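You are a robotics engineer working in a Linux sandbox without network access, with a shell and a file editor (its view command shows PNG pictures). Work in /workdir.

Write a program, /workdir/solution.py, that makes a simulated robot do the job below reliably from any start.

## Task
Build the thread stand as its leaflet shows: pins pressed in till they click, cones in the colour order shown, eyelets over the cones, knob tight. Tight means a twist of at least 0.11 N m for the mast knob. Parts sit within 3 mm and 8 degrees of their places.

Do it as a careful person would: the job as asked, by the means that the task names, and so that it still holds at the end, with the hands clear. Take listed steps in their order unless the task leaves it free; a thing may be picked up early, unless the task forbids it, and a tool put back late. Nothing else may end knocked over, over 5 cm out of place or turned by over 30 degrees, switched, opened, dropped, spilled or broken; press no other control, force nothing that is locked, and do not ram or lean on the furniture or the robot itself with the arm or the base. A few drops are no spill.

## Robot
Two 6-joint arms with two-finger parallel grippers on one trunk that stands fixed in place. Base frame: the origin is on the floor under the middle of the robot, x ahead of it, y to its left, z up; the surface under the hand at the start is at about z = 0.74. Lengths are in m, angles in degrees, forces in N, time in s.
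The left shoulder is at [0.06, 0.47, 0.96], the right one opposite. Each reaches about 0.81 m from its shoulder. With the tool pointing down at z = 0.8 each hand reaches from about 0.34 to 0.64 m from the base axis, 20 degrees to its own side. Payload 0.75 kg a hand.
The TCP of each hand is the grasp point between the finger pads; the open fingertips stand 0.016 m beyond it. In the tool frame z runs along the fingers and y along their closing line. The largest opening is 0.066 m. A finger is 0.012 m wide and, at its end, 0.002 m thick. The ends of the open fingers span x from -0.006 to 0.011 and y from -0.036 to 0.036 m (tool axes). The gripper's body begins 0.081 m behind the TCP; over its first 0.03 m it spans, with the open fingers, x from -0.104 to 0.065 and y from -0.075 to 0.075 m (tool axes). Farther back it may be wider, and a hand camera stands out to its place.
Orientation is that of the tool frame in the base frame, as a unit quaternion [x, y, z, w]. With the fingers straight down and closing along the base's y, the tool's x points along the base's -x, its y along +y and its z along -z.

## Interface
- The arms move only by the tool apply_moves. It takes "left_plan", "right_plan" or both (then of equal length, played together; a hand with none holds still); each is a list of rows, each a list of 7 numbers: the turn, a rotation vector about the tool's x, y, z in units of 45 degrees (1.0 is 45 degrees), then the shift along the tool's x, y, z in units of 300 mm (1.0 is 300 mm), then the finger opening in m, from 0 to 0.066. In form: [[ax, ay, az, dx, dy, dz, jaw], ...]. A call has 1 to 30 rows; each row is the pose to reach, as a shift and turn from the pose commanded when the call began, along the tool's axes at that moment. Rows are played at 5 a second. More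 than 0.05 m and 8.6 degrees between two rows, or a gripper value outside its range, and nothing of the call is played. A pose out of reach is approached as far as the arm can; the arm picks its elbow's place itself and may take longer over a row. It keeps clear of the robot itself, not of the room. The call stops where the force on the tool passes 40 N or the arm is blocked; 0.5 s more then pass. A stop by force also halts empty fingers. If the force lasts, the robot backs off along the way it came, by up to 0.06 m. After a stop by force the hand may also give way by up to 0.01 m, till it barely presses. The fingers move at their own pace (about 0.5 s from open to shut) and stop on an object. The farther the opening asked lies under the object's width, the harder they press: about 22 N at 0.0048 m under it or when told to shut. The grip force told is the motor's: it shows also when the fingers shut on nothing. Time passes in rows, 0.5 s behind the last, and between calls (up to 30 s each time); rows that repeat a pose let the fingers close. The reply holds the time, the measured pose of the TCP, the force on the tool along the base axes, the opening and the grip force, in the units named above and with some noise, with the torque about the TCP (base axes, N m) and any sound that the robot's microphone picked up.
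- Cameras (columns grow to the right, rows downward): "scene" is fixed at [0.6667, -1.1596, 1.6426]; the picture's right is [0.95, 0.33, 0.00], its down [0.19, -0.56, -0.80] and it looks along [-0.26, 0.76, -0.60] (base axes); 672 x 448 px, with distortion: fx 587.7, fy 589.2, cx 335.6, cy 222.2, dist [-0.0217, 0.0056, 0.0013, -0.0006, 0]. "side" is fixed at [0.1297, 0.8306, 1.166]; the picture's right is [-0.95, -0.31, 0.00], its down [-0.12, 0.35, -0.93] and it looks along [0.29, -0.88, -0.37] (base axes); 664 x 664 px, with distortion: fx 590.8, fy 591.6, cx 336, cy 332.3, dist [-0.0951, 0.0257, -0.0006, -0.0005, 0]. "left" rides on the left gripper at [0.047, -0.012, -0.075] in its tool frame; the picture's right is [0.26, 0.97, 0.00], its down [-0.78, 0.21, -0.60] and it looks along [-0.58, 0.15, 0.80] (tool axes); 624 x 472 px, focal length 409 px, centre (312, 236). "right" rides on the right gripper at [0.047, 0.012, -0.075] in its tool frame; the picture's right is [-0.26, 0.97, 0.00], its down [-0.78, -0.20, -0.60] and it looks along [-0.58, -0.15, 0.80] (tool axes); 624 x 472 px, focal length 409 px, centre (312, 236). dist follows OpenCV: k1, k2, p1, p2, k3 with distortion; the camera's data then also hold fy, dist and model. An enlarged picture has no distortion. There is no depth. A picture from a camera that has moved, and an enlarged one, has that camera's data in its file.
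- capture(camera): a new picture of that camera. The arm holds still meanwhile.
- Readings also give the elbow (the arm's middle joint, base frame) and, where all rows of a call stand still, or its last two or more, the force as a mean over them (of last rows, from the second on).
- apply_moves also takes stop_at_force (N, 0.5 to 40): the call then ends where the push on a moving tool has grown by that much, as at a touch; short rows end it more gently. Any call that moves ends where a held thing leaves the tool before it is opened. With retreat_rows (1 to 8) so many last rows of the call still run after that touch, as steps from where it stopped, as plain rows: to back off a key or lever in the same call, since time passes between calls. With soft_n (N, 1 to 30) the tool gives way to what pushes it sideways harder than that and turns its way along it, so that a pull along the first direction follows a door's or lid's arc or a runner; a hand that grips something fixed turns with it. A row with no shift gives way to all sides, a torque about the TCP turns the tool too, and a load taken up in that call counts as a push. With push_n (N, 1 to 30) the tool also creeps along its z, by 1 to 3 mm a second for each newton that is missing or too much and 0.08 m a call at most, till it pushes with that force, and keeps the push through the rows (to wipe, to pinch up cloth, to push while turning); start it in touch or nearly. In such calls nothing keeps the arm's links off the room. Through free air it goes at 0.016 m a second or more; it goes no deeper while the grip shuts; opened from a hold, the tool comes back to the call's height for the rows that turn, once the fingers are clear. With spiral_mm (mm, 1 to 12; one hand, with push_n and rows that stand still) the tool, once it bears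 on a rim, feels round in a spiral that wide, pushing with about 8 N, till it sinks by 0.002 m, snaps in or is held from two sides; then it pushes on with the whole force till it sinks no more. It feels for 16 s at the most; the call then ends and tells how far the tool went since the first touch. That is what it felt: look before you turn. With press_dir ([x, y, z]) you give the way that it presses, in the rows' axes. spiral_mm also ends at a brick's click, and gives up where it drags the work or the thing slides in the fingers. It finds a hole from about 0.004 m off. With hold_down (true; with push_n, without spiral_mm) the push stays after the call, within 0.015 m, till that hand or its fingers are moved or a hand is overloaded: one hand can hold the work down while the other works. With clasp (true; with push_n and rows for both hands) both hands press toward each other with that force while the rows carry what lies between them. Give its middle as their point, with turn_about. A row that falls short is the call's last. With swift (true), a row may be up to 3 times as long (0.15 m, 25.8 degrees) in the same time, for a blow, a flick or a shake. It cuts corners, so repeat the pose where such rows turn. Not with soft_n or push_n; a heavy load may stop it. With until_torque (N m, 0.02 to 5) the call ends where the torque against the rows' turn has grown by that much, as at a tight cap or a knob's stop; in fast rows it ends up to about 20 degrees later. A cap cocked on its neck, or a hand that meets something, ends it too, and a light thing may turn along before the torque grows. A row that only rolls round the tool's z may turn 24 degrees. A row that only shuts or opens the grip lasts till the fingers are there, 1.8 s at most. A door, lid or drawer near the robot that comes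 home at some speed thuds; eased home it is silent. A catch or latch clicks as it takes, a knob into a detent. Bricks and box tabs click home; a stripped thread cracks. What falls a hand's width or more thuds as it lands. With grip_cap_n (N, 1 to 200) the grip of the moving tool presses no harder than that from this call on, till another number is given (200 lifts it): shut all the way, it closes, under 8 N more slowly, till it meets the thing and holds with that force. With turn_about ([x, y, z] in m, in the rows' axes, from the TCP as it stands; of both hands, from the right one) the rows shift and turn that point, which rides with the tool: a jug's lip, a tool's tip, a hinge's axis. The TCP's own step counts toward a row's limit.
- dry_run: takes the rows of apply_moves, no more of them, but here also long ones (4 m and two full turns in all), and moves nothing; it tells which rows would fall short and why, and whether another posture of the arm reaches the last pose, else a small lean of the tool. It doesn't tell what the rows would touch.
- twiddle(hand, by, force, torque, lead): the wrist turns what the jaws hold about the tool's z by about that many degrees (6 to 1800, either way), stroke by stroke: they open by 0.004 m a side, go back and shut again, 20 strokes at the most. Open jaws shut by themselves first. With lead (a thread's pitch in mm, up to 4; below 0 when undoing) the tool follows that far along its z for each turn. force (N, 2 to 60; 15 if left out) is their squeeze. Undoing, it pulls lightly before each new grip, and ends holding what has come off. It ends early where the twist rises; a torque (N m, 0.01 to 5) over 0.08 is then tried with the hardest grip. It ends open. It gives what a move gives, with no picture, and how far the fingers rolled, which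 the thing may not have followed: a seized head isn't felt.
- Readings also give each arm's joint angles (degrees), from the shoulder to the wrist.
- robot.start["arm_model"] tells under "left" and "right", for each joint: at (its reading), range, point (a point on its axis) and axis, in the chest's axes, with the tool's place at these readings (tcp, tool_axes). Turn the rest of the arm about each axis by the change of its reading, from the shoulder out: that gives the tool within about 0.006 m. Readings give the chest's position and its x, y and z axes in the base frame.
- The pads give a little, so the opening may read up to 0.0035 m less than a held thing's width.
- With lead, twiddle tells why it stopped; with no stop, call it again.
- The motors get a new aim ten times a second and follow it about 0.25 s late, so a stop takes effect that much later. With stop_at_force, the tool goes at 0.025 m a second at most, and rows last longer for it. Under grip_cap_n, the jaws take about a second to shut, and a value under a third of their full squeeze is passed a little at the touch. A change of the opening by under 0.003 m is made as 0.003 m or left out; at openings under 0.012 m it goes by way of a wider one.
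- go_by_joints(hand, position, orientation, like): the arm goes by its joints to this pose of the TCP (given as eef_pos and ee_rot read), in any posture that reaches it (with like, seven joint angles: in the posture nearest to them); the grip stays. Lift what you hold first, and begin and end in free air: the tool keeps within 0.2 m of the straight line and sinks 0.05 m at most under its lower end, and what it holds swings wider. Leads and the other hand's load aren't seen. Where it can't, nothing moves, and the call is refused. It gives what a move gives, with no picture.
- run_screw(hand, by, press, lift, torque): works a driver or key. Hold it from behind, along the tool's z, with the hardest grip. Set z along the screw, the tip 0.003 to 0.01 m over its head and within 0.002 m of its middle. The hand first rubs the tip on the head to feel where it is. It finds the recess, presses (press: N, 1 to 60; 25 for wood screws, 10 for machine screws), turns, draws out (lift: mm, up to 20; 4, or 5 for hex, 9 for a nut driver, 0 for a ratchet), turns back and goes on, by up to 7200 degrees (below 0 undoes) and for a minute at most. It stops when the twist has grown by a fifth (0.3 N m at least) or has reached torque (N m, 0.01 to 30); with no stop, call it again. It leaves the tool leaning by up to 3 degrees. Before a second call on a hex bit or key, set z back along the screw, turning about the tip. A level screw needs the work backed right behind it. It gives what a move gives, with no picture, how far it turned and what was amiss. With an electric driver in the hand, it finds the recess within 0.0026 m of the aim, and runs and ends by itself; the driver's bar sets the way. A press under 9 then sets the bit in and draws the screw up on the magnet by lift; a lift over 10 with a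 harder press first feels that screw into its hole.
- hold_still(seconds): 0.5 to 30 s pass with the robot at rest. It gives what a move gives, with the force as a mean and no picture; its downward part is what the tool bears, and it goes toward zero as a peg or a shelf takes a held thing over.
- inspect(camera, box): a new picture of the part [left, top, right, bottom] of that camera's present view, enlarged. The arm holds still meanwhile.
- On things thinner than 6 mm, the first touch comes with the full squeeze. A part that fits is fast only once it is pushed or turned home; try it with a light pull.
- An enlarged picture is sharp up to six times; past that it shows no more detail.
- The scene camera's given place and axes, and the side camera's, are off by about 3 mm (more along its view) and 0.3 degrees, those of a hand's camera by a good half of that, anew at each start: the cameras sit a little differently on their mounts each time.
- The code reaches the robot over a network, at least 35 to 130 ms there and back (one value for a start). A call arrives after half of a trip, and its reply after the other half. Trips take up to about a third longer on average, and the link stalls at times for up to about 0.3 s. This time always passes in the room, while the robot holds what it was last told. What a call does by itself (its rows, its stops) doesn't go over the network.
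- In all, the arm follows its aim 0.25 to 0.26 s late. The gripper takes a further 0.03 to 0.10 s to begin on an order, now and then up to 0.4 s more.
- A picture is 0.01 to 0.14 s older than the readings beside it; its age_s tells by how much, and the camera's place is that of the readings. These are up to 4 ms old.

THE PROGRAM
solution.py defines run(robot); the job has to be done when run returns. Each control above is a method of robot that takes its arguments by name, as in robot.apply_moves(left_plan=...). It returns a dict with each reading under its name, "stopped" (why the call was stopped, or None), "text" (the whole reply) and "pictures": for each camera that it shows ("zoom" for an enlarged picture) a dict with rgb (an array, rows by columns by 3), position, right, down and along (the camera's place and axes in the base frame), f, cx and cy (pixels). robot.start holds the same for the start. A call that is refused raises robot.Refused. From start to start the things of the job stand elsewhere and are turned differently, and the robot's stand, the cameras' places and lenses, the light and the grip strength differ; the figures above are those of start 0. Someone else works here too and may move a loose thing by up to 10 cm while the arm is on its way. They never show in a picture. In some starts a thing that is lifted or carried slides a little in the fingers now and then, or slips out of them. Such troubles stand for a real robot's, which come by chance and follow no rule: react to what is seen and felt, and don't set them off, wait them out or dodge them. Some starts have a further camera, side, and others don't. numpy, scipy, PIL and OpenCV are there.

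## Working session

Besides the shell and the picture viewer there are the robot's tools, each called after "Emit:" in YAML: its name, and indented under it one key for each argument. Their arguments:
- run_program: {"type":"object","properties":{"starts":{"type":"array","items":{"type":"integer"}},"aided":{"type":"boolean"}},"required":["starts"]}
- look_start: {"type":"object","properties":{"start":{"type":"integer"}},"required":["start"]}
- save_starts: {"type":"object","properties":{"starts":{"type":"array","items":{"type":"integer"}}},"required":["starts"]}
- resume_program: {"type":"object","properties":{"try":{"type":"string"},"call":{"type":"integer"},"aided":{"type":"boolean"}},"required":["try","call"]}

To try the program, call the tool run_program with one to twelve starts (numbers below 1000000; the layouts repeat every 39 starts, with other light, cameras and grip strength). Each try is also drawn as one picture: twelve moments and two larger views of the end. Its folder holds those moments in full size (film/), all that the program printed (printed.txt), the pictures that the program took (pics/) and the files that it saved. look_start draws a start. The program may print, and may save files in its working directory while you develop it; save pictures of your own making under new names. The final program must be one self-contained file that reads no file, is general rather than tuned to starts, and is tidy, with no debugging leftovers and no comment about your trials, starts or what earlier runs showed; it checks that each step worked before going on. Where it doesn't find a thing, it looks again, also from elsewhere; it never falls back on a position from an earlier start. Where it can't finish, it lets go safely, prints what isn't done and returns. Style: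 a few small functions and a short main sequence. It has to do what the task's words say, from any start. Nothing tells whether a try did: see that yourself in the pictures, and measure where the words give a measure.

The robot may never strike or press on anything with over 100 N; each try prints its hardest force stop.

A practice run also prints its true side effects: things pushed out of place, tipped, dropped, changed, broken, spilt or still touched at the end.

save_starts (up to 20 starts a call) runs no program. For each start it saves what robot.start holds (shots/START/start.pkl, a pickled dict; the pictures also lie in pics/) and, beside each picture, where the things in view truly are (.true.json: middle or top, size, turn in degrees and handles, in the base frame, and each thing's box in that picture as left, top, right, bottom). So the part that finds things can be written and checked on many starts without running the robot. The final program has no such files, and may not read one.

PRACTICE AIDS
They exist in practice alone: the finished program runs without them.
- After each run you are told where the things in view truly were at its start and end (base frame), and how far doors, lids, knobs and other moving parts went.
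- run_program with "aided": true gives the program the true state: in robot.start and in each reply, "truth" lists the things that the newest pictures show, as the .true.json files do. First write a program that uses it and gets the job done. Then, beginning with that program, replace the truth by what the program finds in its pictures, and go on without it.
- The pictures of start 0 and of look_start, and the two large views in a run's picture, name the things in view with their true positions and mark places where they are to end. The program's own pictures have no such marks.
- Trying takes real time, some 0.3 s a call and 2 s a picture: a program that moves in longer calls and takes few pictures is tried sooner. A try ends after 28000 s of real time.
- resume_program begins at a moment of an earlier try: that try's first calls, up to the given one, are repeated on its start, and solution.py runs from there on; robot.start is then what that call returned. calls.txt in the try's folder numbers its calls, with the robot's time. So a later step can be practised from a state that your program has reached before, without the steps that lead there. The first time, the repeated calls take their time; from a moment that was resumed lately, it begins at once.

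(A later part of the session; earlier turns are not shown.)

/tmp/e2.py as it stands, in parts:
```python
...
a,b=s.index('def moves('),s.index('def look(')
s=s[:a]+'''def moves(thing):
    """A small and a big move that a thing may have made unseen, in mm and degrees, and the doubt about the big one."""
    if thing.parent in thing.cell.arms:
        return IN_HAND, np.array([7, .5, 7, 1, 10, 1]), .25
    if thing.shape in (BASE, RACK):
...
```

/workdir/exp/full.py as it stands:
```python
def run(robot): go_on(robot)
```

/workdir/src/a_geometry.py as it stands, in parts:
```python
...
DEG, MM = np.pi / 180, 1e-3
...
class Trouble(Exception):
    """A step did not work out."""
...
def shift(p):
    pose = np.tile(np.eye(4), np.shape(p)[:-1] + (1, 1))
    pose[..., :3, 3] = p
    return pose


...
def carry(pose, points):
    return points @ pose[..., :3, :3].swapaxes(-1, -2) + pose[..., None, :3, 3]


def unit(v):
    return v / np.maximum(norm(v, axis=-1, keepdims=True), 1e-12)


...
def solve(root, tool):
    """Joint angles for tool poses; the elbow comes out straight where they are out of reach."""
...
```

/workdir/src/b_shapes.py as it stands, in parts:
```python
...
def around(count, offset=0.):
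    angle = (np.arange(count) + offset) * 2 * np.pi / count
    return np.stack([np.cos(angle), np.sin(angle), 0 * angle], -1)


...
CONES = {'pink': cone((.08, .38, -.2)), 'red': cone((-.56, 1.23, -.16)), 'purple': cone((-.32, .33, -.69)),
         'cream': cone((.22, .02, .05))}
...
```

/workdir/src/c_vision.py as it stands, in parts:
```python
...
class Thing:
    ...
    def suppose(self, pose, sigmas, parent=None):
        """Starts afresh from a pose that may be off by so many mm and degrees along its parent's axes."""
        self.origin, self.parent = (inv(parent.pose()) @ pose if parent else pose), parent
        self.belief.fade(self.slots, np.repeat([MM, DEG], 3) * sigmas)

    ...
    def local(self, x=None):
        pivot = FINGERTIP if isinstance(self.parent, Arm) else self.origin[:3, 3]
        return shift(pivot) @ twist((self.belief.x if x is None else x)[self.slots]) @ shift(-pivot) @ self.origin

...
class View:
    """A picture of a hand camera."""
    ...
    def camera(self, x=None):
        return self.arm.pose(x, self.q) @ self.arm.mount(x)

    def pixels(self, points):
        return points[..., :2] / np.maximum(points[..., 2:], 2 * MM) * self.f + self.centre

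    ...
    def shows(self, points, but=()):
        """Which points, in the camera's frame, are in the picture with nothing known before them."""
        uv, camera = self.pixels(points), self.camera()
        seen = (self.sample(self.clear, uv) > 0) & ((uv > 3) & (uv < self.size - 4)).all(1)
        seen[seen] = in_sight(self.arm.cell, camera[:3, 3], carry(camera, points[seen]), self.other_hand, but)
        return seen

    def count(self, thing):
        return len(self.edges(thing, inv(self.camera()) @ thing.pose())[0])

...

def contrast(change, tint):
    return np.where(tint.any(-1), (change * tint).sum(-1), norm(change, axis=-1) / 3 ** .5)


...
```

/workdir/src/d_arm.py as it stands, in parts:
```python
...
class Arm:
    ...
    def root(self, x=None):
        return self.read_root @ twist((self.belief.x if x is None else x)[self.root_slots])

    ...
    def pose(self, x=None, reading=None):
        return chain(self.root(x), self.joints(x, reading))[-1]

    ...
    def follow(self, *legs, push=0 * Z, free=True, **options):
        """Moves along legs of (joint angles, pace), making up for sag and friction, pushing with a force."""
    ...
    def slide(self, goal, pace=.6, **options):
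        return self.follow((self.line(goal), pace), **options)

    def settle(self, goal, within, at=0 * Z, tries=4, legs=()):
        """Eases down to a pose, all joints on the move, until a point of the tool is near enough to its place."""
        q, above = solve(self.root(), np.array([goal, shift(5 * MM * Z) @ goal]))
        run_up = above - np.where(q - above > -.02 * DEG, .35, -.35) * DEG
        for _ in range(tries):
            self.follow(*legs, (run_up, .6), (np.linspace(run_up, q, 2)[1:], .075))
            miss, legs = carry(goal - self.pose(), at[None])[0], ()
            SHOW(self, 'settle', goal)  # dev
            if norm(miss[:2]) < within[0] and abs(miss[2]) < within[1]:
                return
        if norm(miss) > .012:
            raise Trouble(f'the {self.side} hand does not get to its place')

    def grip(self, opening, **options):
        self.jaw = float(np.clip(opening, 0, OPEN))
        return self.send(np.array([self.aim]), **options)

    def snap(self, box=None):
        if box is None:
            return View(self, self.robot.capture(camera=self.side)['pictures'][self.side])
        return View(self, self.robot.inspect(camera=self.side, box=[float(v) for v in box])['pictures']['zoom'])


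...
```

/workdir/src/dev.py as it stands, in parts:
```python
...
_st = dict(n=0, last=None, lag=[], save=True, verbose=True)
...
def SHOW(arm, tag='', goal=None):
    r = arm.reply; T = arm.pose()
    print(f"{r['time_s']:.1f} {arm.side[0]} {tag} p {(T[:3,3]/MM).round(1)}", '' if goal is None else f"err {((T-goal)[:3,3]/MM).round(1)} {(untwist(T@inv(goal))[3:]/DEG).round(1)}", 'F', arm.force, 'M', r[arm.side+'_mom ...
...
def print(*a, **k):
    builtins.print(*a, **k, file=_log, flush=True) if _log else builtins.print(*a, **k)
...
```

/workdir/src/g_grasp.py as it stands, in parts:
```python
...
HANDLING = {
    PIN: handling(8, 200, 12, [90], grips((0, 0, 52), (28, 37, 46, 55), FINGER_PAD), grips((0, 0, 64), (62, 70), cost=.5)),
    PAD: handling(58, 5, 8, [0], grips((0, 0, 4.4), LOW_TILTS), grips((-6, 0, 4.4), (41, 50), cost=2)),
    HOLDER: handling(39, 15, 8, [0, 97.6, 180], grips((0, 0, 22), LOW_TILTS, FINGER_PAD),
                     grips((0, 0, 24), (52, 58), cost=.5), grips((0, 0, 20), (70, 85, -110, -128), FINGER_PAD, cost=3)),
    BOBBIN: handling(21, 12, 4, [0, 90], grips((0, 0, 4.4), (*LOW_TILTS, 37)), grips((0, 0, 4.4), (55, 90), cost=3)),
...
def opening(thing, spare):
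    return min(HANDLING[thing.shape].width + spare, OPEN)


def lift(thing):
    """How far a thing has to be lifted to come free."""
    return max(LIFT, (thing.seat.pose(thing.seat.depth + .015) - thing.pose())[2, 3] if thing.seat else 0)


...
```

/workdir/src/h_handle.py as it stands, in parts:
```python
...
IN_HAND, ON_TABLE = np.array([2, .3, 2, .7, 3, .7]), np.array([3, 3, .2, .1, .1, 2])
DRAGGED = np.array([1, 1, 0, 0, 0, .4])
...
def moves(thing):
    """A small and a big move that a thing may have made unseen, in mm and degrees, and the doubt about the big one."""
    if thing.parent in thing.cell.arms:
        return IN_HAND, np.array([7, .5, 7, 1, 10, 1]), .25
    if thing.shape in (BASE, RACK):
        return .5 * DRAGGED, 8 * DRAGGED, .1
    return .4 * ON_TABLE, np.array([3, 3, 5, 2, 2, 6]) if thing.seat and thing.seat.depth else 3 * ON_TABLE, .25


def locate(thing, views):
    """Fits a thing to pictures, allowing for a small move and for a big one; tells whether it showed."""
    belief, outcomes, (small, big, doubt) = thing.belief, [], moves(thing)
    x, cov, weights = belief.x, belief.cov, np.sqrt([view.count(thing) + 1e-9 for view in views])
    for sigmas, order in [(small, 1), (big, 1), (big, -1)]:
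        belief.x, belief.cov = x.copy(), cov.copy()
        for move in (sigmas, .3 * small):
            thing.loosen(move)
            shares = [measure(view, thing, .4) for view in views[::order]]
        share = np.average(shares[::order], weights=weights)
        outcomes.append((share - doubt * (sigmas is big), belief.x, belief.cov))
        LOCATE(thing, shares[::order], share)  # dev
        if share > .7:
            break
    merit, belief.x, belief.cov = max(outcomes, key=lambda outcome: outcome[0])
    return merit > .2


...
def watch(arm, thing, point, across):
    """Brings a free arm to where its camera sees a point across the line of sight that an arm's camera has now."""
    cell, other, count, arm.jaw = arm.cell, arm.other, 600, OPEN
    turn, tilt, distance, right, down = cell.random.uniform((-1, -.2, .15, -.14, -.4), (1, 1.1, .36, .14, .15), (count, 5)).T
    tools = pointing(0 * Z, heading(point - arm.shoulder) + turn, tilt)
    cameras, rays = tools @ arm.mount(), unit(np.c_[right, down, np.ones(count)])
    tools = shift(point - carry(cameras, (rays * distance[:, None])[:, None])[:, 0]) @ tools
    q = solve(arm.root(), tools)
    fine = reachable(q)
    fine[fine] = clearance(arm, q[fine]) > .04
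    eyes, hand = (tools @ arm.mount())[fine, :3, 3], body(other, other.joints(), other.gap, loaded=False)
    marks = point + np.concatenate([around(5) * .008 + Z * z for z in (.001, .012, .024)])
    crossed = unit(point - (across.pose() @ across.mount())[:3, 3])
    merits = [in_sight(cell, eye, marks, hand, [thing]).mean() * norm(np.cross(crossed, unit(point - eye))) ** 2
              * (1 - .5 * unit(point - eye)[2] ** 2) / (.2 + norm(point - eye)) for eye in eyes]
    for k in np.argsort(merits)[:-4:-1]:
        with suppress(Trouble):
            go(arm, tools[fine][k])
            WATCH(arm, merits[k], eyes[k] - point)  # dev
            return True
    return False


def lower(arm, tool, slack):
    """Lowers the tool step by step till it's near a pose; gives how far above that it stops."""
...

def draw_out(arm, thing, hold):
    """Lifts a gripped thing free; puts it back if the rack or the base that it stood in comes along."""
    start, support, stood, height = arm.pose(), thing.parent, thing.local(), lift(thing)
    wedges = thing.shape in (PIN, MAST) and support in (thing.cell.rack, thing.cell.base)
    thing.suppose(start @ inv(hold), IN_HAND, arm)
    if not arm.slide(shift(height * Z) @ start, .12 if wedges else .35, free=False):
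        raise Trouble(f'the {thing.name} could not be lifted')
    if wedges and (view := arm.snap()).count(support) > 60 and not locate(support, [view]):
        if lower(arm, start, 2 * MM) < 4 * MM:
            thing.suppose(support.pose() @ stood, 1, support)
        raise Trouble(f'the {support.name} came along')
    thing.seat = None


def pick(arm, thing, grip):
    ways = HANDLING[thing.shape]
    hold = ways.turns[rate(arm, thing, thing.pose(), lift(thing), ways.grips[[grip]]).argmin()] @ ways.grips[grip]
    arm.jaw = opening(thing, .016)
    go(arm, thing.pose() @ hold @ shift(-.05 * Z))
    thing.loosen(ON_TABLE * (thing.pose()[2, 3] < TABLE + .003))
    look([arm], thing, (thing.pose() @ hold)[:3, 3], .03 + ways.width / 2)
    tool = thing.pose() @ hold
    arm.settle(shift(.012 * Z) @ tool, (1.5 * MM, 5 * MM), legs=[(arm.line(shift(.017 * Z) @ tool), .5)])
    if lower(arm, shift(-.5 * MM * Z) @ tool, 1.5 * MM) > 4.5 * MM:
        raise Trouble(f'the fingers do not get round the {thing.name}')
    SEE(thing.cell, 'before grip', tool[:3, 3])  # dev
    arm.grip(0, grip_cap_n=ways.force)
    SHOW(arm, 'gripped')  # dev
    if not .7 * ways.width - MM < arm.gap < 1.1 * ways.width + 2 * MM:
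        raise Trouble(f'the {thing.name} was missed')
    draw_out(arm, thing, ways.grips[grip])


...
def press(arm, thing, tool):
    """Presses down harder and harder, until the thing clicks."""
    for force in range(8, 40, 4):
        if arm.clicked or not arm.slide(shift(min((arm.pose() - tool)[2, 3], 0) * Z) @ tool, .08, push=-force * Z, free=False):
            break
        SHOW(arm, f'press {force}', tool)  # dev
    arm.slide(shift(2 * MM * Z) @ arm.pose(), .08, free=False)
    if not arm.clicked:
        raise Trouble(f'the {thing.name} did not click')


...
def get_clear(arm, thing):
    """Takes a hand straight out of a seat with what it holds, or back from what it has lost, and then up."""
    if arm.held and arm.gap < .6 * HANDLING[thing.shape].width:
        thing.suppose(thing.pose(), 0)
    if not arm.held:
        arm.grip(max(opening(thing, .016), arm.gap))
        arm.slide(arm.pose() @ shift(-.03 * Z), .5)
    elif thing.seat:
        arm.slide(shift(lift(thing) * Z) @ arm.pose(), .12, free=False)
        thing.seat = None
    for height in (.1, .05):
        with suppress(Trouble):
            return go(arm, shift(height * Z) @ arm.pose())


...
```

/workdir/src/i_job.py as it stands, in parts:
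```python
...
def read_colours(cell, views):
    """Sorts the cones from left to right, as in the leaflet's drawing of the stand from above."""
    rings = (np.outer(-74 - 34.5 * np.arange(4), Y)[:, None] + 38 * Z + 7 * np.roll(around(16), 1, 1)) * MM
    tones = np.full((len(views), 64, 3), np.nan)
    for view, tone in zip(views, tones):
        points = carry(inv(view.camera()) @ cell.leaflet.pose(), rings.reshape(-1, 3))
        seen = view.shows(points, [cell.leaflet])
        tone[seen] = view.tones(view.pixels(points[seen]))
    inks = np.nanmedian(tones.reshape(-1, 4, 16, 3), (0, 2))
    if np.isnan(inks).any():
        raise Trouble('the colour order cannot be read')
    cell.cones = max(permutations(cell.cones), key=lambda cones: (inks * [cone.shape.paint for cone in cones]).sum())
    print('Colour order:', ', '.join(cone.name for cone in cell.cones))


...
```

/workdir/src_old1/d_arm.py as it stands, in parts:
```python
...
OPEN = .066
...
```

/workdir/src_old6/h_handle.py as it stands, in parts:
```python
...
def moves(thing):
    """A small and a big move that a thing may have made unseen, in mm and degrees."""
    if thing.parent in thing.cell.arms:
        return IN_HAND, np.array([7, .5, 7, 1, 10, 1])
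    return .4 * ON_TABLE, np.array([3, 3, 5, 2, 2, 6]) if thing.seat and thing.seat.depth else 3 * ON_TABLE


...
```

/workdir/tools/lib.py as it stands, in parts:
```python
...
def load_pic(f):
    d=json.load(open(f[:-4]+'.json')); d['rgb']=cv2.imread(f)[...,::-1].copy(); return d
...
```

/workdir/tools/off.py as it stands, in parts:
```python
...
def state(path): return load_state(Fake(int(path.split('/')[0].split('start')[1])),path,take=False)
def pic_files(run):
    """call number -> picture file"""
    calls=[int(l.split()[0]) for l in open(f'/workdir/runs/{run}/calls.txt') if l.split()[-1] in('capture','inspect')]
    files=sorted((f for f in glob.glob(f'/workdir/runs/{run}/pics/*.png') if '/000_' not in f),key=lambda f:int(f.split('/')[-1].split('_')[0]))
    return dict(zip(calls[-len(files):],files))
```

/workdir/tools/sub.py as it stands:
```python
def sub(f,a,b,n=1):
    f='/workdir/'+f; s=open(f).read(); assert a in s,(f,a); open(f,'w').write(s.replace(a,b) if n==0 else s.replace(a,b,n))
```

```bash
cd /workdir && cat tools/step.sh tools/brief.sh; cat /tmp/t6.py /tmp/t7.py; cat tools/drops.py; ls runs | tail -30; df -h /workdir | tail -1
```

```text
#!/bin/bash
# step.sh RUN STEP [lines] [width] : log of one step, good fits of other things dropped
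awk -v s="STEP $2 " 'index($0,"STEP ")==1{on=index($0,s)==1; if(on) name=$3=="felt"?"pad":$3=="cone"?"holder":$3=="guide"?"bar":$4=="cone"?$3:$3} on && !/not in view/ && (!/^   fit/ || index($0,name))' /workdir/runs/$1/log.txt | sed -E 's/ M \[[^]]*\]//; s/ +/ /g; s/ sd \[[^]]*\]//; s/\[ /[/g; s/ \]/]/g; s/felt pad/pad/; s/share //; s/ n [0-9]+//' | head -${3:-60} | cut -c1-${4:-140}
#!/bin/bash
# brief.sh RUNPREFIX : steps, plans and troubles
for d in /workdir/runs/$1*; do echo "== $(basename $d)"; grep -E "^(STEP|PLAN|Trying|Stopped|The thread|missing)|truth|STOPPED" $d/log.txt | sed -E 's/ +/ /g; s/ cpu [0-9]+ wall/ w/; s/^PLAN [a-z ]+ at / /; s/\.\]/]/g; s/\. / /g; s/ off 0//; s/goal \[[^]]*\]/goal/; s/cost //' | cut -c1-${2:-150} | awk '/^STEP/{printf "\n%s",$0; next} /^ \[/{printf "%s;",$0; next} {printf "\n   %s",$0}'; echo; done
exec(open('/workdir/tools/drops.py').read())
_st.update(verbose=False,locate=False,adopt=False,plans=False)
def goal_for(c,t):
    pins=sorted(c.pins,key=lambda p:-p.point()[1])
    if t.shape is PAD: return Seat(pins[1],(0,0,18.4),85,45,1)
    if t.shape is HOLDER: return Seat(pins[1],(0,0,26.4),77,30,1)
    if t.shape is BOBBIN: return Seat(c.base,PEG,18,10,.5)
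    if t.shape is KNOB: return Seat(c.base,SOCKET+200*Z,6,1,.7)
    if t.shape is BAR: return Seat(c.base,SOCKET+182*Z,24,2,.5)
    return Seat(pins[1],(0,0,26.4),77,3,2)
for run,n in DROPS[int(sys.argv[1])::2]:
    u=_U(open(f'/tmp/found_{run}_{n}','rb')); u.robot=Fake(int(run.split('start')[1])); c,t,ok=u.load()
    if not ok: print(run,n,t.name,'lost'); continue
    t.seat=None
    for a in c.arms: a.reading=solve(a.root(),outlook(a,*OUTLOOKS[-1]))
    goal=goal_for(c,t); out=[]; t0=time.time(); p0=(t.point(t.shape.middle)/MM).round(); tilt0=round(np.arccos(t.pose()[2,2])/DEG)
    for hop in range(5):
        try: _,arm,g,s=plan([t],goal)
        except Trouble: out.append('NO WAY '+str([int(np.isfinite(rate(a,t,t.pose(),.045)).any()) for a in c.arms])); break
        G=HANDLING[t.shape].grips[g]; t.suppose(s.pose(),0,s.parent)
        out.append(f"{arm.side[0]} {np.arctan2(-G[2,0],-G[2,2])/DEG:.0f} c{_st['plan']:.1f} ->"+('goal' if s is goal else f"tilt{np.arccos(t.pose()[2,2])/DEG:.0f}"))
        if s is goal: break
    print(run[9:],n,t.name,p0,'tilt',tilt0,'|',' ; '.join(out),f'{time.time()-t0:.0f}s',flush=True)
exec(open('/workdir/tools/off.py').read())
import time
_st.update(verbose=False,locate=False,adopt=False,plans=False)
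for n in sys.argv[1:]:
    run=f'043_start{n}'; c=offline(run) if False else None
    N=int(n); c=Cell(Fake(N)); side={a.side:a for a in c.arms}; views=[]
    files=[f for k,f in pic_files(run).items()][:18]
    for f in files:
        h=f.split('_')[-1][:-4]
        if h in side: views.append(View(side[h],load_pic(f)))
    for v in views: v.other_hand=(np.zeros((1,3)),np.zeros(1))
    for a in c.arms: calibrate(a,[v for v in views if v.arm is a])
    t0=time.time(); m=recognise(c,views,(.3,.6)) and recognise(c,views,(.36,.78)); c.truth=true_things(N%39)
    print(n,len(views),m,errors(c),f'{time.time()-t0:.0f}s',flush=True)
exec(open('/workdir/tools/replay.py').read())
import ast,time
def load_drop(run,n):
    def ld(name):
        u=_U(open(f'/workdir/runs/{run}/{name}','rb')); u.robot=Fake(int(run.split('start')[1])); return u.load()
    c,thing,last,info=ld(f'views{n}'); call=ld(f'drop{n}')[3]; files=pic_files(run); side={a.side:a for a in c.arms}; views=[]
    for (s,q,gap,hand),k in zip(info,[k for k in files if k>call]):
        assert s in files[k]; v=View(side[s],load_pic(files[k])); v.gap,v.other_hand=gap,hand; v.mask_fingers(); views.append(v)
    l=next(l for l in open(f'/workdir/runs/{run}/log.txt') if l.startswith(f'RESULT drop {n} '))
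    truth=ast.literal_eval(l[l.index('call'):].split(' ',2)[2])
    for a in c.arms: a.clicked=False
    return c,thing,last[:3,3],views,truth
DROPS=[(f'045_start{s}',n) for s in (2,6,12,27) for n in range(10) if os.path.exists(f'/workdir/runs/045_start{s}/views{n}')]
043_start36
043_start38
043_start5
043_start8
043_start9
044_start20
045_start0
045_start11
045_start12
045_start2
045_start20
045_start27
045_start34
045_start36
045_start38
045_start5
045_start6
045_start9
046_start1
046_start11
046_start14
046_start16
046_start20
046_start23
046_start28
046_start36
046_start38
046_start5
046_start8
046_start9
/dev/vda        252G   14G   68G  17% /
```

```bash
cd /workdir && tools/step.sh 046_start28 2 70 170; sed -n 50,110p runs/046_start28/calls.txt | tr '\n' ';' | cut -c1-1500
```

```text
STEP 2 pin cpu 53 wall 358
PLAN pin at [633. -184. 743.] right cost 4.5 tilt 37 off 0 relay [0. -43. 9.]
 LOOK 57 pin
 locate rack [1. 1.] own [-0.4 -8.1 -0.6 0. 0. 4.5]
 fit 439 r pin 0.86 w 0.3 d [0.5 -0.3 -0.5] [0. 0.1 0.] 
 fit 440 r pin 0.91 w 0.5 d [-0.1 0.2 0.2] [0.1 -0. 0.] 
 fit 441 r pin 0.70 w 0.4 d [0.2 -0. -0.3] [-0.1 -0.2 -0.] 
 fit 442 r pin 0.79 w 0.7 d [0.9 -0. -1.1] [0.1 0.1 -0.] 
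 fit 443 r pin 0.70 w 0.3 d [0.3 -0.1 -0.3] [-0. -0.1 -0.] 
 fit 444 r pin 0.79 w 0.6 d [0.7 -0. -0.9] [0. 0.1 -0.] 
 locate pin [0.7 0.79] own [-0.1 0.1 -0.1 -0. -0.1 -0.]
115.0 r settle p [632.3 -185.3 813.4] err [0.6 -1.3 0.2] [0.2 0.2 -0.5] F [0.8 -0.9 2.] gap 0.0246 0.1 
116.3 r lower -0.0 p [631.4 -185.1 800.6] err [-0.3 -1.1 -0.] [0.1 0.1 -0.2] F [-1.3 -0.8 3.1] gap 0.0246 0.0 
117.3 r gripped p [631.4 -184.8 800.5] F [-1.43 -1.11 2.87] gap 0.0067 23.0 
 locate rack [1.] own [-0.3 -7.7 -0.6 0. 0. 4.4]
 watch left merit 2.23 az 96 el 18 dist 0.22
 LOOK 66 pin
 locate base [0.72 0.7 0.77 0.96] own [-12.5 -37.9 -0.3 0. -0. 6.]
 fit 455 l pin 0.82 w 0.7 d [2. 1. 0.5] [-0.3 0.2 -0.] 
 fit 456 r pin 0.75 w 2.1 d [1.9 0.8 -1.] [0.2 -0.2 -0.3] 
 fit 457 l pin 1.00 w 1.0 d [0.6 1. 0.3] [0. 0. -0.] 
 fit 458 r pin 0.87 w 0.4 d [-0.1 0.1 0.1] [0. -0. -0.] 
 fit 459 l pin 0.81 w 0.3 d [0.7 0.5 0.3] [-0. -0.1 -0.] 
 fit 460 r pin 0.80 w 0.4 d [0.1 0. -0.1] [-0. 0. -0.1] 
 fit 461 l pin 1.00 w 1.2 d [0.6 1. 0.2] [0. 0. -0.] 
 fit 462 r pin 0.91 w 1.2 d [-0.2 0. -0.1] [-0. -0. -0.] 
 locate pin [0.81 0.8 1. 0.91] own [-1.4 0.7 0.7 0.4 0. 0.4]
 where pin [0.7 3.7 29.7] lean [-0.5 -0.1] yaw 47.9 own [-1.4 0.7 0.7 0.4 0. 0.4]
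131.4 r settle p [539.3 36. 820.2] err [-0.5 -0.9 -2.1] [-0.1 -0.2 0.2] F [-2.9 -4. 1.7] gap 0.0067 23.1 
135.2 r lower 6.9 p [539.9 37.9 818.1] err [1.1 2.2 6.9] [0.7 -0.3 0.2] F [-8. -8.9 4.2] gap 0.0066 23.5 
136.1 r lower 1.9 p [539.6 36.2 813.1] err [0.8 0.4 1.9] [0.3 -0. -0.3] F [-2. -2.2 2.9] gap 0.0066 23.2 
 LOOK 74 pin
 locate base [0.71 0.59 0.91 0.82] own [-12.8 -38. -0.3 0. -0. 5.9]
 fit 471 l pin 0.92 w 1.2 d [-2.9 -1.9 0.8] [-0.2 0.7 -0.] 
 fit 472 r pin 0.74 w 1.8 d [2.6 0.1 -2.8] [0.4 -0.3 -0.] 
 fit 473 l pin 1.00 w 0.6 d [-0.2 -0.1 -0.] [0. 0. -0.] 
 fit 474 r pin 0.85 w 0.4 d [0.4 -0.1 -0.4] [-0. 0. -0.] 
 fit 475 l pin 0.92 w 0.7 d [-1.2 -1.5 -0.4] [-0. -0. -0.] 
 fit 476 r pin 0.70 w 1.6 d [2.2 -0.2 -2.6] [0. -0. -0.] 
 fit 477 l pin 1.00 w 0.6 d [-0.2 -0.1 -0.] [0. 0. -0.] 
 fit 478 r pin 0.83 w 0.3 d [0.3 -0.1 -0.4] [-0. 0. -0.] 
 locate pin [0.92 0.7 1. 0.83] own [-1.3 0.8 -0.7 0.3 0.4 0.6]
 where pin [0. 0.1 8.1] lean [0.4 -0.1] yaw 47.6 own [-1.3 0.8 -0.7 0.3 0.4 0.6]
138.4 r lower 5.5 p [539.3 37.4 812.6] err [0.3 1.1 5.5] [-0.1 -0.3 0.3] F [0.5 -0.1 4.] gap 0.0066 22.9 
139.3 r lower 3.8 p [539.6 36.5 810.9] err [0.6 0.2 3.8] [0.4 0.2 -0.3] F [-3.3 -3.1 4.7] gap 0.0066 22.9 
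140.1 r lower 1.1 p [539. 36.9 808.2] err [0. 0.6 1.1] [-0. -0.1 0.2] F [-0.3 -1. 4.1] gap 0.0066 23.0 
 LOOK 83 pin
 locate base [0.69 0.63 0. 0.82] own [-12.8 -38. -0.3 0. -0. 6.]
 locate base [0.7 0.64 0. 0.84] own [-12.8 -38. -0.3 0. -0. 6.]
 fit 491 l pin 0.87 w 1.7 d [0.2 -1.9 2.] [0.1 0.1 -0.1] 
 fit 492 r pin 0.63 w 1.4 d [0.6 2.1 -0.7] [-0.4 -0. -0.] 
 fit 493 l pin 0.82 w 0.5 d [0.1 -1.3 -0.5] [0. -0. 0.] 
 fit 494 r pin 0.80 w 1.3 d [0.1 -0.1 -0.2] [-0.1 -0. 0.] 
 fit 495 l pin 0.84 w 0.9 d [0.3 -2.6 -0.8] [-0. 0. -0.] 
 fit 496 r pin 0.66 w 0.7 d [0.9 0.9 -1.4] [0. 0. 0.] 
 fit 497 l pin 0.87 w 0.6 d [0.2 -2. -0.8] [0. -0. -0.] 
 fit 498 r pin 0.81 w 0.7 d [0.1 0.1 -0.2] [-0. -0. 0.] 
 locate pin [0.84 0.66 0.87 0.81] own [-0. 0. 3. -0.4 0. -0.1]
 where pin [-0. 0. 3.] lean [0. 0.4] yaw -0.1 own [-0. 0. 3. -0.4 0. -0.1]
PLAN pin at [539. 38. 752.] left cost 0.6 tilt 28 off 0 goal [0. 129. 4.]
 LOOK 90 pin
 locate base [0.89 1.] own [-12.6 -37.7 -0.3 0. -0. 5.9]
 fit 503 l pin 0.88 w 0.8 d [-0.3 -0.2 -0.9] [0. -0. -0.] 
 fit 504 l pin 0.94 w 0.8 d [1. -0.5 -1.5] [-0. 0. -0.] 
 fit 505 l pin 0.86 w 0.4 d [0.3 -0.2 -0.7] [0. -0. -0.] 
 fit 506 l pin 0.93 w 0.8 d [0.9 -0.5 -1.4] [-0. 0. -0.] 
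 locate pin [0.86 0.93] own [-0.7 0.1 2.8 -0.4 0. -0.1]
160.9 l settle p [540. 38.3 819.5] err [1. -0.2 -1.8] [0. -0.1 -0.] F [1.1 -0.9 3.1] gap 0.0245 0.1 
162.1 l lower 1.3 p [540. 40.1 810.1] err [1. 1.6 1.3] [0.1 -0.2 0.6] F [1.2 -1.4 2.] gap 0.0245 0.1 
163.1 l gripped p [539.8 39.7 809.9] F [1.16 -0.47 3.13] gap 0.0068 23.3 
50 97.4 s apply_moves;51 98.4 s apply_moves;52 99.8 s apply_moves;53 99.9 s capture;54 99.9 s inspect;55 101.2 s apply_moves;56 106.0 s apply_moves;57 111.8 s apply_moves;58 111.8 s capture;59 111.9 s inspect;60 115.0 s apply_moves;61 116.3 s apply_moves;62 117.3 s apply_moves;63 120.1 s apply_moves;64 120.1 s capture;65 123.1 s apply_moves;66 128.1 s apply_moves;67 128.2 s capture;68 128.2 s capture;69 128.3 s inspect;70 128.3 s inspect;71 131.4 s apply_moves;72 134.0 s apply_moves;73 135.2 s apply_moves;74 136.1 s apply_moves;75 136.2 s capture;76 136.2 s capture;77 136.3 s inspect;78 136.3 s inspect;79 138.4 s apply_moves;80 139.3 s apply_moves;81 140.1 s apply_moves;82 141.8 s apply_moves;83 143.6 s apply_moves;84 143.6 s capture;85 143.7 s capture;86 143.7 s inspect;87 143.8 s inspect;88 149.4 s apply_moves;89 153.6 s apply_moves;90 157.9 s apply_moves;91 157.9 s capture;92 158.0 s inspect;93 160.9 s apply_moves;94 162.1 s apply_moves;95 163.1 s apply_moves;96 165.8 s apply_moves;97 165.8 s capture;98 168.5 s apply_moves;99 168.5 s capture;100 169.9 s apply_moves;101 171.1 s apply_moves;102 172.7 s apply_moves;103 175.9 s apply_moves;104 178.9 s apply_moves;105 178.9 s capture;106 182.7 s apply_moves;107 182.7 s capture;108 184.9 s apply_moves;109 185.0 s capture;110 186.4 s apply_moves;
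```

```bash
cd /workdir && tools/step.sh 046_start28 2 100 220 | sed -n 70,95p; grep -n "Trying" runs/046_start28/log.txt | head
```

```text
163.1 l gripped p [539.8 39.7 809.9] F [1.16 -0.47 3.13] gap 0.0068 23.3 
 locate base [0.] own [-12.6 -37.7 -0.3 0. -0. 5.9]
 locate base [0.85] own [-18.4 -34.9 -0.3 0. -0. 4.2]
168.5 l STOPPED p [540.5 109.6 858.1] F [-4.6 3.4 -0.5] gap 0.0 18.4 stopped in row 6 (left hand): the held thing left the tool; the commanded pose is now the measured one {'stopped in row 6 (left hand)': 'the held thing
Trying again: the pin slipped out.
168.5 l MISHAP pin p [540.5 109.6 858.1] F [-4.6 3.4 -0.5] gap 0.0 18.4 stopped in row 6 (left hand): the held thing left the tool; the commanded pose is now the measured one {'stopped in row 6 (left hand)': 'the held th
 believed [535. 112. 801.] text: time_s: 168.5 left_eef_pos: [0.5422, 0.1115, 0.8596] left_ee_rot: [0.122, 0.973, -0.007, 0.198] left_contact_force: [-4.6, 3.4, -0.5] left_moment: [-0.03, -0.04, 0.0] left_finger_gap: 0.0
 truth [('spool pin', [0.528, 0.057, 0.805], [0.008, 0.008, 0.103], -38.0)]
STATE mishap511 call 99
 locate base [0. 0. 0. 0.55] own [-20.9 -35.1 -0.3 0. -0. 3.7]
 locate base [0.78 0.74 0.79 0.94] own [-26.2 -22.7 -0.3 0. -0. 2.1]
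 fit 528 l pin 0.14 w 0.7 d [1. -0. -2.4] [-1.1 0.1 -0.] FAIL
 fit 529 l pin 0.00 w 0.0 d [0. 0. 0.] [0. 0. 0.] FAIL
 fit 530 l pin 0.12 w 0.1 d [0.6 0.1 -0.8] [0.1 0. -0.] FAIL
 fit 531 l pin 0.27 w 1.0 d [0.1 -0.6 -0.5] [1.4 -0.3 0.] FAIL
 fit 532 l pin 0.08 w 0.4 d [0.9 -0.1 -2.3] [-0.2 0.1 0.] FAIL
 fit 533 l pin 0.00 w 0.0 d [0. 0. 0.] [0. 0. 0.] FAIL
 fit 534 l pin 0.18 w 0.3 d [1.2 0.1 -1.5] [0.1 0. -0.] FAIL
 fit 535 l pin 0.15 w 1.4 d [0.2 -1.2 0.7] [-1.7 0.2 0.] FAIL
 adopt pin [(-1.0, [0, 129]), (-1.0, [0, 129])]
 sightings [[0.871, 0.339, 0.311, -1.591], [0.87, 0.341, 0.276, 1.3], [0.865, 0.371, 0.277, 1.77], [0.853, 0.339, -0.012, -1.899], [0.829, 0.333, 0.211, 1.459], [0.819, 0.472, 0.257, 1.295], [0.818, 0.373, -0.019, 2.813]
 sightings [[0.594, 0.619, 0.11, 1.452], [0.526, 0.618, 0.082, 1.487], [0.494, 0.616, 0.053, 1.469], [0.466, 0.506, 0.292, 2.157], [0.465, 0.626, 0.214, 1.505], [0.458, 0.628, 0.022, -1.078], [0.456, 0.534, -0.094, -0.97
 sightings []
 fit 536 l pin 0.00 w 6.1 d [-6.5 -25.4 5.3] [5.2 0. -0.] FAIL
 fit 537 l pin 0.00 w 6.2 d [-7.6 -26. -3.3] [5.4 -0. -0.] FAIL
 fit 538 l pin 0.00 w 0.0 d [-0. 0. -0.] [-0.2 -0. 0.] FAIL
177:Trying again: the pin slipped out.
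946:Trying FAILED STEP the pin is lost
```

```bash
cd /workdir && rm -rf src_old8 && cp -r src src_old8 && cat > /tmp/e6.py <<'EOF'
exec(open('/workdir/tools/sub.py').read())
H='src/h_handle.py'
sub(H,'''    arm.grip(0, grip_cap_n=ways.force)
    SHOW(arm, 'gripped')  # dev
    if not .7 * ways.width - MM < arm.gap < 1.1 * ways.width + 2 * MM:
''','''    shut = arm.grip(0, grip_cap_n=ways.force)
    SHOW(arm, 'gripped')  # dev
    if not (shut and .7 * ways.width - MM < arm.gap < 1.1 * ways.width + 2 * MM):
''')
sub(H,'''    if arm.held and arm.gap < .6 * HANDLING[thing.shape].width:
        thing.suppose(thing.pose(), 0)
    if not arm.held:
        arm.grip(max(opening(thing, .016), arm.gap))
        arm.slide(arm.pose() @ shift(-.03 * Z), .5)
    elif thing.seat:
        arm.slide(shift(lift(thing) * Z) @ arm.pose(), .12, free=False)
        thing.seat = None
''','''    with suppress(Trouble):
        if arm.held and thing.seat and ease_out(arm, shift(lift(thing) * Z) @ arm.pose()):
            thing.seat = None
    if not arm.held:
        arm.grip(max(opening(thing, .016), arm.gap))
        arm.slide(arm.pose() @ shift(-.03 * Z), .5)
''')
sub(H,'''def draw_out(arm, thing, hold):''','''def ease_out(arm, tool):
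    """Draws a thing up step by step, with a wriggle where it sticks; tells whether the tool gets to a pose."""
    stalls, depth = 0, (tool - arm.pose())[2, 3]
    while stalls < 4 and depth > 4 * MM:
        offsets = np.r_[stalls * MM * around(8), [0 * Z]] - max(depth - (.003 if stalls else .01), 0) * Z
        arm.follow((solve(arm.root(), shift(offsets) @ tool), .04 if stalls else .1), push=2 * stalls * Z, free=False)
        before, depth = depth, (tool - arm.pose())[2, 3]
        stalls = stalls + 1 if depth > before - 2 * MM else 0
        SHOW(arm, f'ease {depth / MM:.1f}', tool)  # dev
    return depth <= 4 * MM


def draw_out(arm, thing, hold):''')
sub(H,'''    start, support, stood, height = arm.pose(), thing.parent, thing.local(), lift(thing)
''','''    start, support, stood, free = arm.pose(), thing.parent, thing.local(), shift(lift(thing) * Z) @ arm.pose()
''')
sub(H,'''    if not arm.slide(shift(height * Z) @ start, .12 if wedges else .35, free=False):
        raise Trouble(f'the {thing.name} could not be lifted')
    if wedges and (view := arm.snap()).count(support) > 60 and not locate(support, [view]):
        if lower(arm, start, 2 * MM) < 4 * MM:
            thing.suppose(support.pose() @ stood, 1, support)
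        raise Trouble(f'the {support.name} came along')
    thing.seat = None
''','''    lifted = ease_out(arm, free) if wedges else arm.slide(free, .35, free=False)
    if not lifted or wedges and (view := arm.snap()).count(support) > 60 and not locate(support, [view]):
        if lower(arm, start, 2 * MM) < 4 * MM:
            thing.suppose(support.pose() @ stood if support else start @ inv(hold), 1, support)
        raise Trouble(f'the {thing.name} does not come free')
    thing.seat = None
''')
sub(H,'''    """A small and a big move that a thing may have made unseen, in mm and degrees, and the doubt about the big one."""''','''    """A small and a big move that a thing may have made unseen, in mm and degrees."""''')
sub(H,"np.array([7, .5, 7, 1, 10, 1]), .25","np.array([7, .5, 7, 1, 10, 1])")
sub(H,"8 * DRAGGED, .1","8 * DRAGGED")
sub(H,"else 3 * ON_TABLE, .25","else 3 * ON_TABLE")
sub(H,"(small, big, doubt) = thing.belief","(small, big) = thing.belief")
sub(H,"share - doubt * (sigmas is big)","share - .12 * (sigmas is big)")
sub(H,'''        if arm.clicked or not arm.slide(shift(min((arm.pose() - tool)[2, 3], 0) * Z) @ tool, .08, push=-force * Z, free=False):
            break
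''','''        clicked = arm.clicked
        if not arm.slide(shift(min((arm.pose() - tool)[2, 3], 0) * Z) @ tool, .08, push=-force * Z, free=False) or clicked:
            break
''')
sub(H,'"""Presses down harder and harder, until the thing clicks."""','"""Presses down harder and harder until the thing clicks, and once more."""')
sub(H,"cell, other, count, arm.jaw = arm.cell, arm.other, 600, OPEN","cell, other, count, arm.jaw = arm.cell, arm.other, 1200, OPEN")
sub(H,"[thing]).mean() * norm(np.cross(crossed, unit(point - eye))) ** 2\n","[thing]).mean() ** 3 * (.15 + norm(np.cross(crossed, unit(point - eye))) ** 2)\n")
sub('src/d_arm.py',"            if norm(miss[:2]) < within[0] and abs(miss[2]) < within[1]:\n                return\n","            if norm(miss[:2]) < within[0] and abs(miss[2]) < within[1] or miss[2] < -8 * MM:\n                break\n")
sub('src/d_arm.py',"until a point of the tool is near enough to its place.","until a point of the tool is near its place or rests on something.")
EOF
python /tmp/e6.py && python build.py exp/common.py exp/full.py; cat tools/replay.py; grep -h "settle" runs/046*/log.txt | sed -E 's/.*err \[ *([-0-9.]+) +([-0-9.]+) +([-0-9.]+) *\].*/\3/' | sort -n | awk '{a[NR]=$1} END{print NR,a[1],a[5],a[int(NR*.02)],a[int(NR/2)],a[int(NR*.98)],a[NR-20],a[NR-10],a[NR-5],a[NR]}'
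```

```text
1714 lines
exec(open('/workdir/tools/off.py').read())
from scipy.optimize import least_squares
class Replay:
    def __init__(s,run,call): s.files=pic_files(run); s.n=call; s.start=Fake(int(run.split('start')[1])).start
    def pic(s,name): s.n+=1; return {'pictures':{name:load_pic(s.files[s.n])}}
    def capture(s,camera): return s.pic(camera)
    def inspect(s,camera,box): return s.pic('zoom')
def load_look(run,call):
    u=_U(open(f'/workdir/runs/{run}/looks/{call}','rb')); u.robot=Replay(run,call); return u.load()
_locate=locate
def replay(run,call):
    """runs a recorded look again; gives cell, thing, views"""
    global locate
    got=[]
    def locate(thing,views): got.extend(views); return _locate(thing,views)
    c,arms,thing,point,half=load_look(run,call); ok=look(arms,thing,point,half); locate=_locate
    return c,thing,got,ok
def looks(run,name): return [int(l.split()[1]) for l in open(f'/workdir/runs/{run}/log.txt') if l.startswith('   LOOK') and name in l]
def residuals(view,thing,reach=None):
    pose=inv(view.camera())@thing.pose(); place,uv,normal,tint=view.edges(thing,pose)
    scale=norm(carry(pose,place),axis=1)/view.f/MM
    miss,sure=nearest_edges(view,uv,normal,tint,reach or int(max(4,1.5/scale.mean())))
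    return place/MM,miss*scale,sure
def profile_fit(cases,knots,top,hole_r=0):
    """cases: (thing,views). Linear fit of radial changes at knots (mm), of the top's height and the hole's radius, with a free pose per case."""
    rows,rhs,ws=[],[],[]; n=len(knots)+2
    for i,(t,views) in enumerate(cases):
        for v in views:
            pose=inv(v.camera())@t.pose(); place,uv,normal,tint=v.edges(t,pose)
            if len(uv)<12: continue
            scale=norm(carry(pose,place),axis=1)/v.f/MM; miss,sure=nearest_edges(v,uv,normal,tint,int(max(3,1.3/scale.mean())))
            P=place/MM; rad=unit(place*[1,1,0]); inner=norm(P[:,:2],axis=1)<hole_r
            rate=lambda d:((v.pixels(carry(pose,place+1e-5*d))-uv)*normal).sum(1)*100*scale
            A=np.zeros((len(P),n+6*len(cases)))
            for k in range(len(knots)): A[:,k]=rate(rad)*np.interp(P[:,2],knots,np.eye(len(knots))[k])*~inner
            A[:,n-2]=rate(Z+0*rad)*(P[:,2]>top-.1); A[:,n-1]=rate(rad)*inner
            for k in range(3): A[:,n+6*i+k]=rate(np.eye(3)[k]+0*rad); A[:,n+6*i+3+k]=rate(np.cross(np.eye(3)[k],P)*DEG)
            rows.append(A); rhs.append(miss*scale); ws.append(sure/np.hypot(.5*scale,.08))
    A,b,w=map(np.concatenate,(rows,rhs,ws)); x=np.zeros(A.shape[1])
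    for s in (1,.6,.3,.2,.2):
        W=w/(1+((b-A@x)/s)**2); H=(A*W[:,None]).T@(A*W[:,None])+np.eye(len(x))*.3; x=np.linalg.solve(H,(A*W[:,None]).T@(b*W))
    print('dr',dict(zip(knots,x[:n-2].round(2))),'top',x[n-2].round(2),'hole',x[n-1].round(2),'sd',np.sqrt(np.diag(inv(H)))[:n].round(2),'rms',np.median(abs(b-A@x)).round(3))
    print('poses',x[n:].reshape(-1,6)[:,:3].round(1).tolist())
1130 -31.4 -12.6 -4.9 0. 6.5 7.8 11.1 13.2 39.7
```

```bash
cd /workdir && for f in runs/046*/log.txt; do grep -E "settle|STEP" $f | awk -v f=$f '/STEP/{s=$2" "$3" "$4; next} {l=$0; sub(/.*err \[ */,"",l); sub(/\].*/,"",l); split(l,a," "); if (p) {print "      next:", a[1],a[2],a[3], $1; p=0} if (a[3]>7) {F=$0; sub(/.* F /,"",F); sub(/ M .*/,"",F); printf "%s %s t=%s %s %s %s F %s", substr(f,10,8), s, $1, a[1],a[2],a[3],F; p=1}}'; done
```

```text
start1/l tighten cpu 275 t=1867.3 -0.7 -0.6 11.1 F [-2.7  3.6  1.4]      next: 0.3 -0.6 2.7 1869.0
start1/l tighten cpu 275 t=1879.8 0.8 -0.2 8.7 F [-0.2 -1.1  3. ]      next: -0.7 0.8 -1.4 1881.8
start11/ tighten cpu 403 t=2144.2 -0.3 -1.4 13.2 F [ 1.2 -0.8  2.5]      next: 0.4 -1. 1.3 2146.0
start11/ tighten cpu 403 t=2156.4 -0. -1. 10.3 F [ 1.1 -2.   1.8]      next: -1. -0.2 1. 2158.1
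start16/ tighten cpu 442 t=2030.9 1.4 -1.3 12.2 F [1.7 0.8 2.6]      next: -1.2 1.5 1.4 2032.8
start16/ tighten cpu 442 t=2047.6 0.7 0.3 11.7 F [ 0.5 -1.4  1.9]      next: -0.7 -0.1 0.2 2049.4
start20/ 2 pin cpu t=145.6 5.4 3.6 16.9 F [1.9 2.4 8.3]      next: 3.6 1.7 16.6 147.4
start20/ 2 pin cpu t=147.4 3.6 1.7 16.6 F [ 3.   0.5 12.7]      next: 3.8 2.1 12.6 149.3
start20/ 2 pin cpu t=149.3 3.8 2.1 12.6 F [-1.2 -4.  15.7]      next: 3. 1.6 6.5 151.1
start36/ tighten cpu 326 t=1942.9 -1.2 -1. 10.4 F [ 0.8 -1.9  1.8]      next: 0.3 1. 1.7 1944.7
start36/ tighten cpu 326 t=1968.4 0.2 -1.6 8.8 F [-1.8  3.5  0.4]      next: 1.1 0.6 0.5 1970.2
start38/ tighten cpu 397 t=2434.5 -0.4 -1. 7.1 F [ 0.8 -0.9  2.4]      next: -1. 0.2 1.7 2436.3
start38/ tighten cpu 397 t=2448.4 -0.6 -1.4 10.6 F [-1.1  0.4  2.1]      next: -1.3 0.4 0.1 2450.4
start38/ tighten cpu 397 t=2481.9 -0.5 -0.1 10.9 F [ 2.1 -2.2  1.6]      next: -0.5 -1.2 1.4 2483.7
start5/l 14 mast cpu t=1180.1 0.4 3.5 39.7 F [ 3.5  3.5 -0.4]      next: -1.8 2.1 2.2 1182.1
start5/l tighten cpu 483 t=2228.2 1.6 -1.1 12.2 F [1.9 0.6 2.3]      next: -1.6 1.7 -0.8 2230.1
start5/l tighten cpu 483 t=2242.2 -0. -1. 8.4 F [0.8 0.1 1.9]      next: -0.4 -0.1 2.6 2243.9
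start8/l 14 mast cpu t=943.9 -0.9 3.6 8.4 F [ 0.8 -0.2  1. ]      next: -0.3 0.1 -0.1 945.7
start8/l tighten cpu 326 t=1950.2 0.5 -0.1 10.6 F [2.8 0.7 2.6]      next: 0. -0.6 1.3 1951.9
start8/l tighten cpu 326 t=1960.6 -0.3 0.2 7.8 F [2.3 1.6 2.5]      next: 0.8 -0.5 0.1 1962.4
start9/l tighten cpu 289 t=2035.6 0.3 -1.1 14.7 F [2.5 1.1 2.2]      next: 0.2 -0.7 0. 2037.7
start9/l tighten cpu 289 t=2049.4 1. 0.1 13.5 F [1.6 0.7 2.9]      next: -1.4 0.6 -2.1 2051.2
```

```bash
cd /workdir && cat > /tmp/e7.py <<'EOF'
exec(open('/workdir/tools/sub.py').read())
A='src/d_arm.py'
sub(A,'''        for _ in range(tries):
            self.follow(*legs, (run_up, .6), (np.linspace(run_up, q, 2)[1:], .075))
            miss, legs = carry(goal - self.pose(), at[None])[0], ()
''','''        miss = 0 * Z
        for _ in range(tries):
            self.follow(*legs, (run_up, .6), (np.linspace(run_up, q, 2)[1:], .075))
            before, miss, legs = miss, carry(goal - self.pose(), at[None])[0], ()
''')
sub(A,"or miss[2] < -8 * MM:","or max(before[2], miss[2]) < -8 * MM:")
# colours
sub('src/c_vision.py','''def contrast(change, tint):''','''def tones_on(views, thing, groups):
    """The tones of groups of points on a thing, as the pictures show them."""
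    tones = np.ma.masked_all((len(views), groups.size // 3, 3))
    for view, tone in zip(views, tones):
        points = carry(inv(view.camera()) @ thing.pose(), groups.reshape(-1, 3))
        seen = view.shows(points, [thing])
        tone[seen] = view.tones(view.pixels(points[seen]))
    return np.ma.median(tones.reshape(-1, *groups.shape), (0, 2)).filled(np.nan)


def contrast(change, tint):''')
sub('src/i_job.py','''    tones = np.full((len(views), 64, 3), np.nan)
    for view, tone in zip(views, tones):
        points = carry(inv(view.camera()) @ cell.leaflet.pose(), rings.reshape(-1, 3))
        seen = view.shows(points, [cell.leaflet])
        tone[seen] = view.tones(view.pixels(points[seen]))
    inks = np.nanmedian(tones.reshape(-1, 4, 16, 3), (0, 2))
    if np.isnan(inks).any():
''','''    if np.isnan(inks := tones_on(views, cell.leaflet, rings)).any():
''')
EOF
python /tmp/e7.py && python build.py exp/common.py exp/full.py && cat tools/lib.py && cat > /tmp/t14.py <<'EOF'
exec(open('/workdir/tools/off.py').read())
_st.update(verbose=False,locate=False,adopt=False,plans=False)
for run in sys.argv[1:]:
    try: c=state(run+'/s0')
    except Exception as e: print(run,'no state'); continue
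    side={a.side:a for a in c.arms}; views=[]
    for k,f in list(pic_files(run).items())[:18]:
        h=f.split('_')[-1][:-4]
        if h in side and k<=_st['calls']: views.append(View(side[h],load_pic(f)))
    for v in views: v.other_hand=(np.zeros((1,3)),np.zeros(1))
    pts=(np.linspace(25,85,7)[:,None,None]*Z+around(4)*8).reshape(1,-1,3)*MM
    out={t.name:tones_on(views,t,pts)[0].round(2) for t in c.cones}
    print(run,*[out[k+' cone'] for k in CONES]); read_colours(c,views)
EOF
python /tmp/t14.py $(cd runs; ls -d 046* 043*) | grep -v Colour
```

```text
1719 lines
import glob,sys,pickle
for f in sorted(glob.glob('/workdir/src/?_*.py'))+['/workdir/src/dev.py']: exec(compile(open(f).read(),f,'exec'))
sys.path.insert(0,'/workdir/tools'); from mont import mont
import json
def load_pic(f):
    d=json.load(open(f[:-4]+'.json')); d['rgb']=cv2.imread(f)[...,::-1].copy(); return d
class Fake:
    def __init__(s,n): s.start=pickle.load(open(f'/workdir/shots/{n%39}/start.pkl','rb'))
_st['save']=False
043_start1 [-0.08  0.38 -0.2 ] [-1.03  1.2  -0.14] [-0.53  0.33 -0.7 ] [0.03 0.02 0.05]
043_start11 [-0.04  0.36 -0.2 ] [-0.93  1.25 -0.16] [-0.5   0.33 -0.7 ] [0.1  0.02 0.04]
043_start14 no state
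043_start16 [-0.04  0.38 -0.21] [-0.74  1.21 -0.17] [-0.73  0.31 -0.69] [0.14 0.01 0.05]
043_start20 [-0.03  0.38 -0.21] [-0.81  1.26 -0.18] [-0.46  0.32 -0.71] [-0.02  0.02  0.05]
043_start23 [ 0.05  0.36 -0.2 ] [-0.79  1.27 -0.17] [-0.46  0.33 -0.71] [0.08 0.02 0.06]
043_start28 [-0.12  0.39 -0.2 ] [-0.83  1.23 -0.17] [-0.5   0.33 -0.7 ] [0.12 0.02 0.04]
043_start36 [ 0.08  0.36 -0.2 ] [-0.83  1.24 -0.16] [-0.67  0.33 -0.69] [0.23 0.01 0.04]
043_start38 [-0.12  0.39 -0.2 ] [-0.83  1.21 -0.15] [-0.71  0.33 -0.69] [0.04 0.03 0.05]
043_start5 [-0.23  0.4  -0.19] [-0.95  1.22 -0.17] [-0.59  0.32 -0.7 ] [0.   0.02 0.06]
043_start8 [-0.06  0.38 -0.21] [-0.83  1.24 -0.17] [-0.49  0.32 -0.7 ] [0.02 0.03 0.05]
043_start9 [-0.1   0.38 -0.2 ] [-0.82  1.13 -0.15] [-0.66  0.33 -0.7 ] [0.16 0.01 0.04]
046_start1 [-0.07  0.38 -0.2 ] [-1.03  1.2  -0.15] [-0.53  0.32 -0.7 ] [0.03 0.02 0.05]
046_start11 [-0.05  0.36 -0.2 ] [-0.93  1.25 -0.15] [-0.49  0.33 -0.7 ] [0.11 0.02 0.04]
046_start14 no state
046_start16 [-0.05  0.38 -0.21] [-0.76  1.22 -0.16] [-0.73  0.31 -0.68] [0.14 0.01 0.05]
046_start20 [-0.03  0.38 -0.21] [-0.81  1.26 -0.18] [-0.45  0.33 -0.71] [-0.02  0.02  0.05]
046_start23 [ 0.05  0.37 -0.2 ] [-0.78  1.24 -0.18] [-0.47  0.33 -0.71] [0.08 0.02 0.06]
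046_start28 [-0.12  0.39 -0.19] [-0.83  1.23 -0.17] [-0.49  0.33 -0.7 ] [0.12 0.02 0.05]
046_start36 [ 0.07  0.36 -0.21] [-0.83  1.23 -0.16] [-0.69  0.33 -0.7 ] [0.23 0.01 0.05]
046_start38 [-0.12  0.39 -0.2 ] [-0.83  1.21 -0.15] [-0.73  0.33 -0.69] [0.04 0.03 0.05]
046_start5 [-0.24  0.4  -0.19] [-0.96  1.22 -0.17] [-0.58  0.33 -0.7 ] [-0.    0.02  0.06]
046_start8 [-0.06  0.38 -0.21] [-0.81  1.25 -0.17] [-0.48  0.32 -0.7 ] [0.02 0.03 0.05]
046_start9 [-0.1   0.38 -0.2 ] [-0.82  1.16 -0.15] [-0.68  0.33 -0.7 ] [0.16 0.01 0.04]
```

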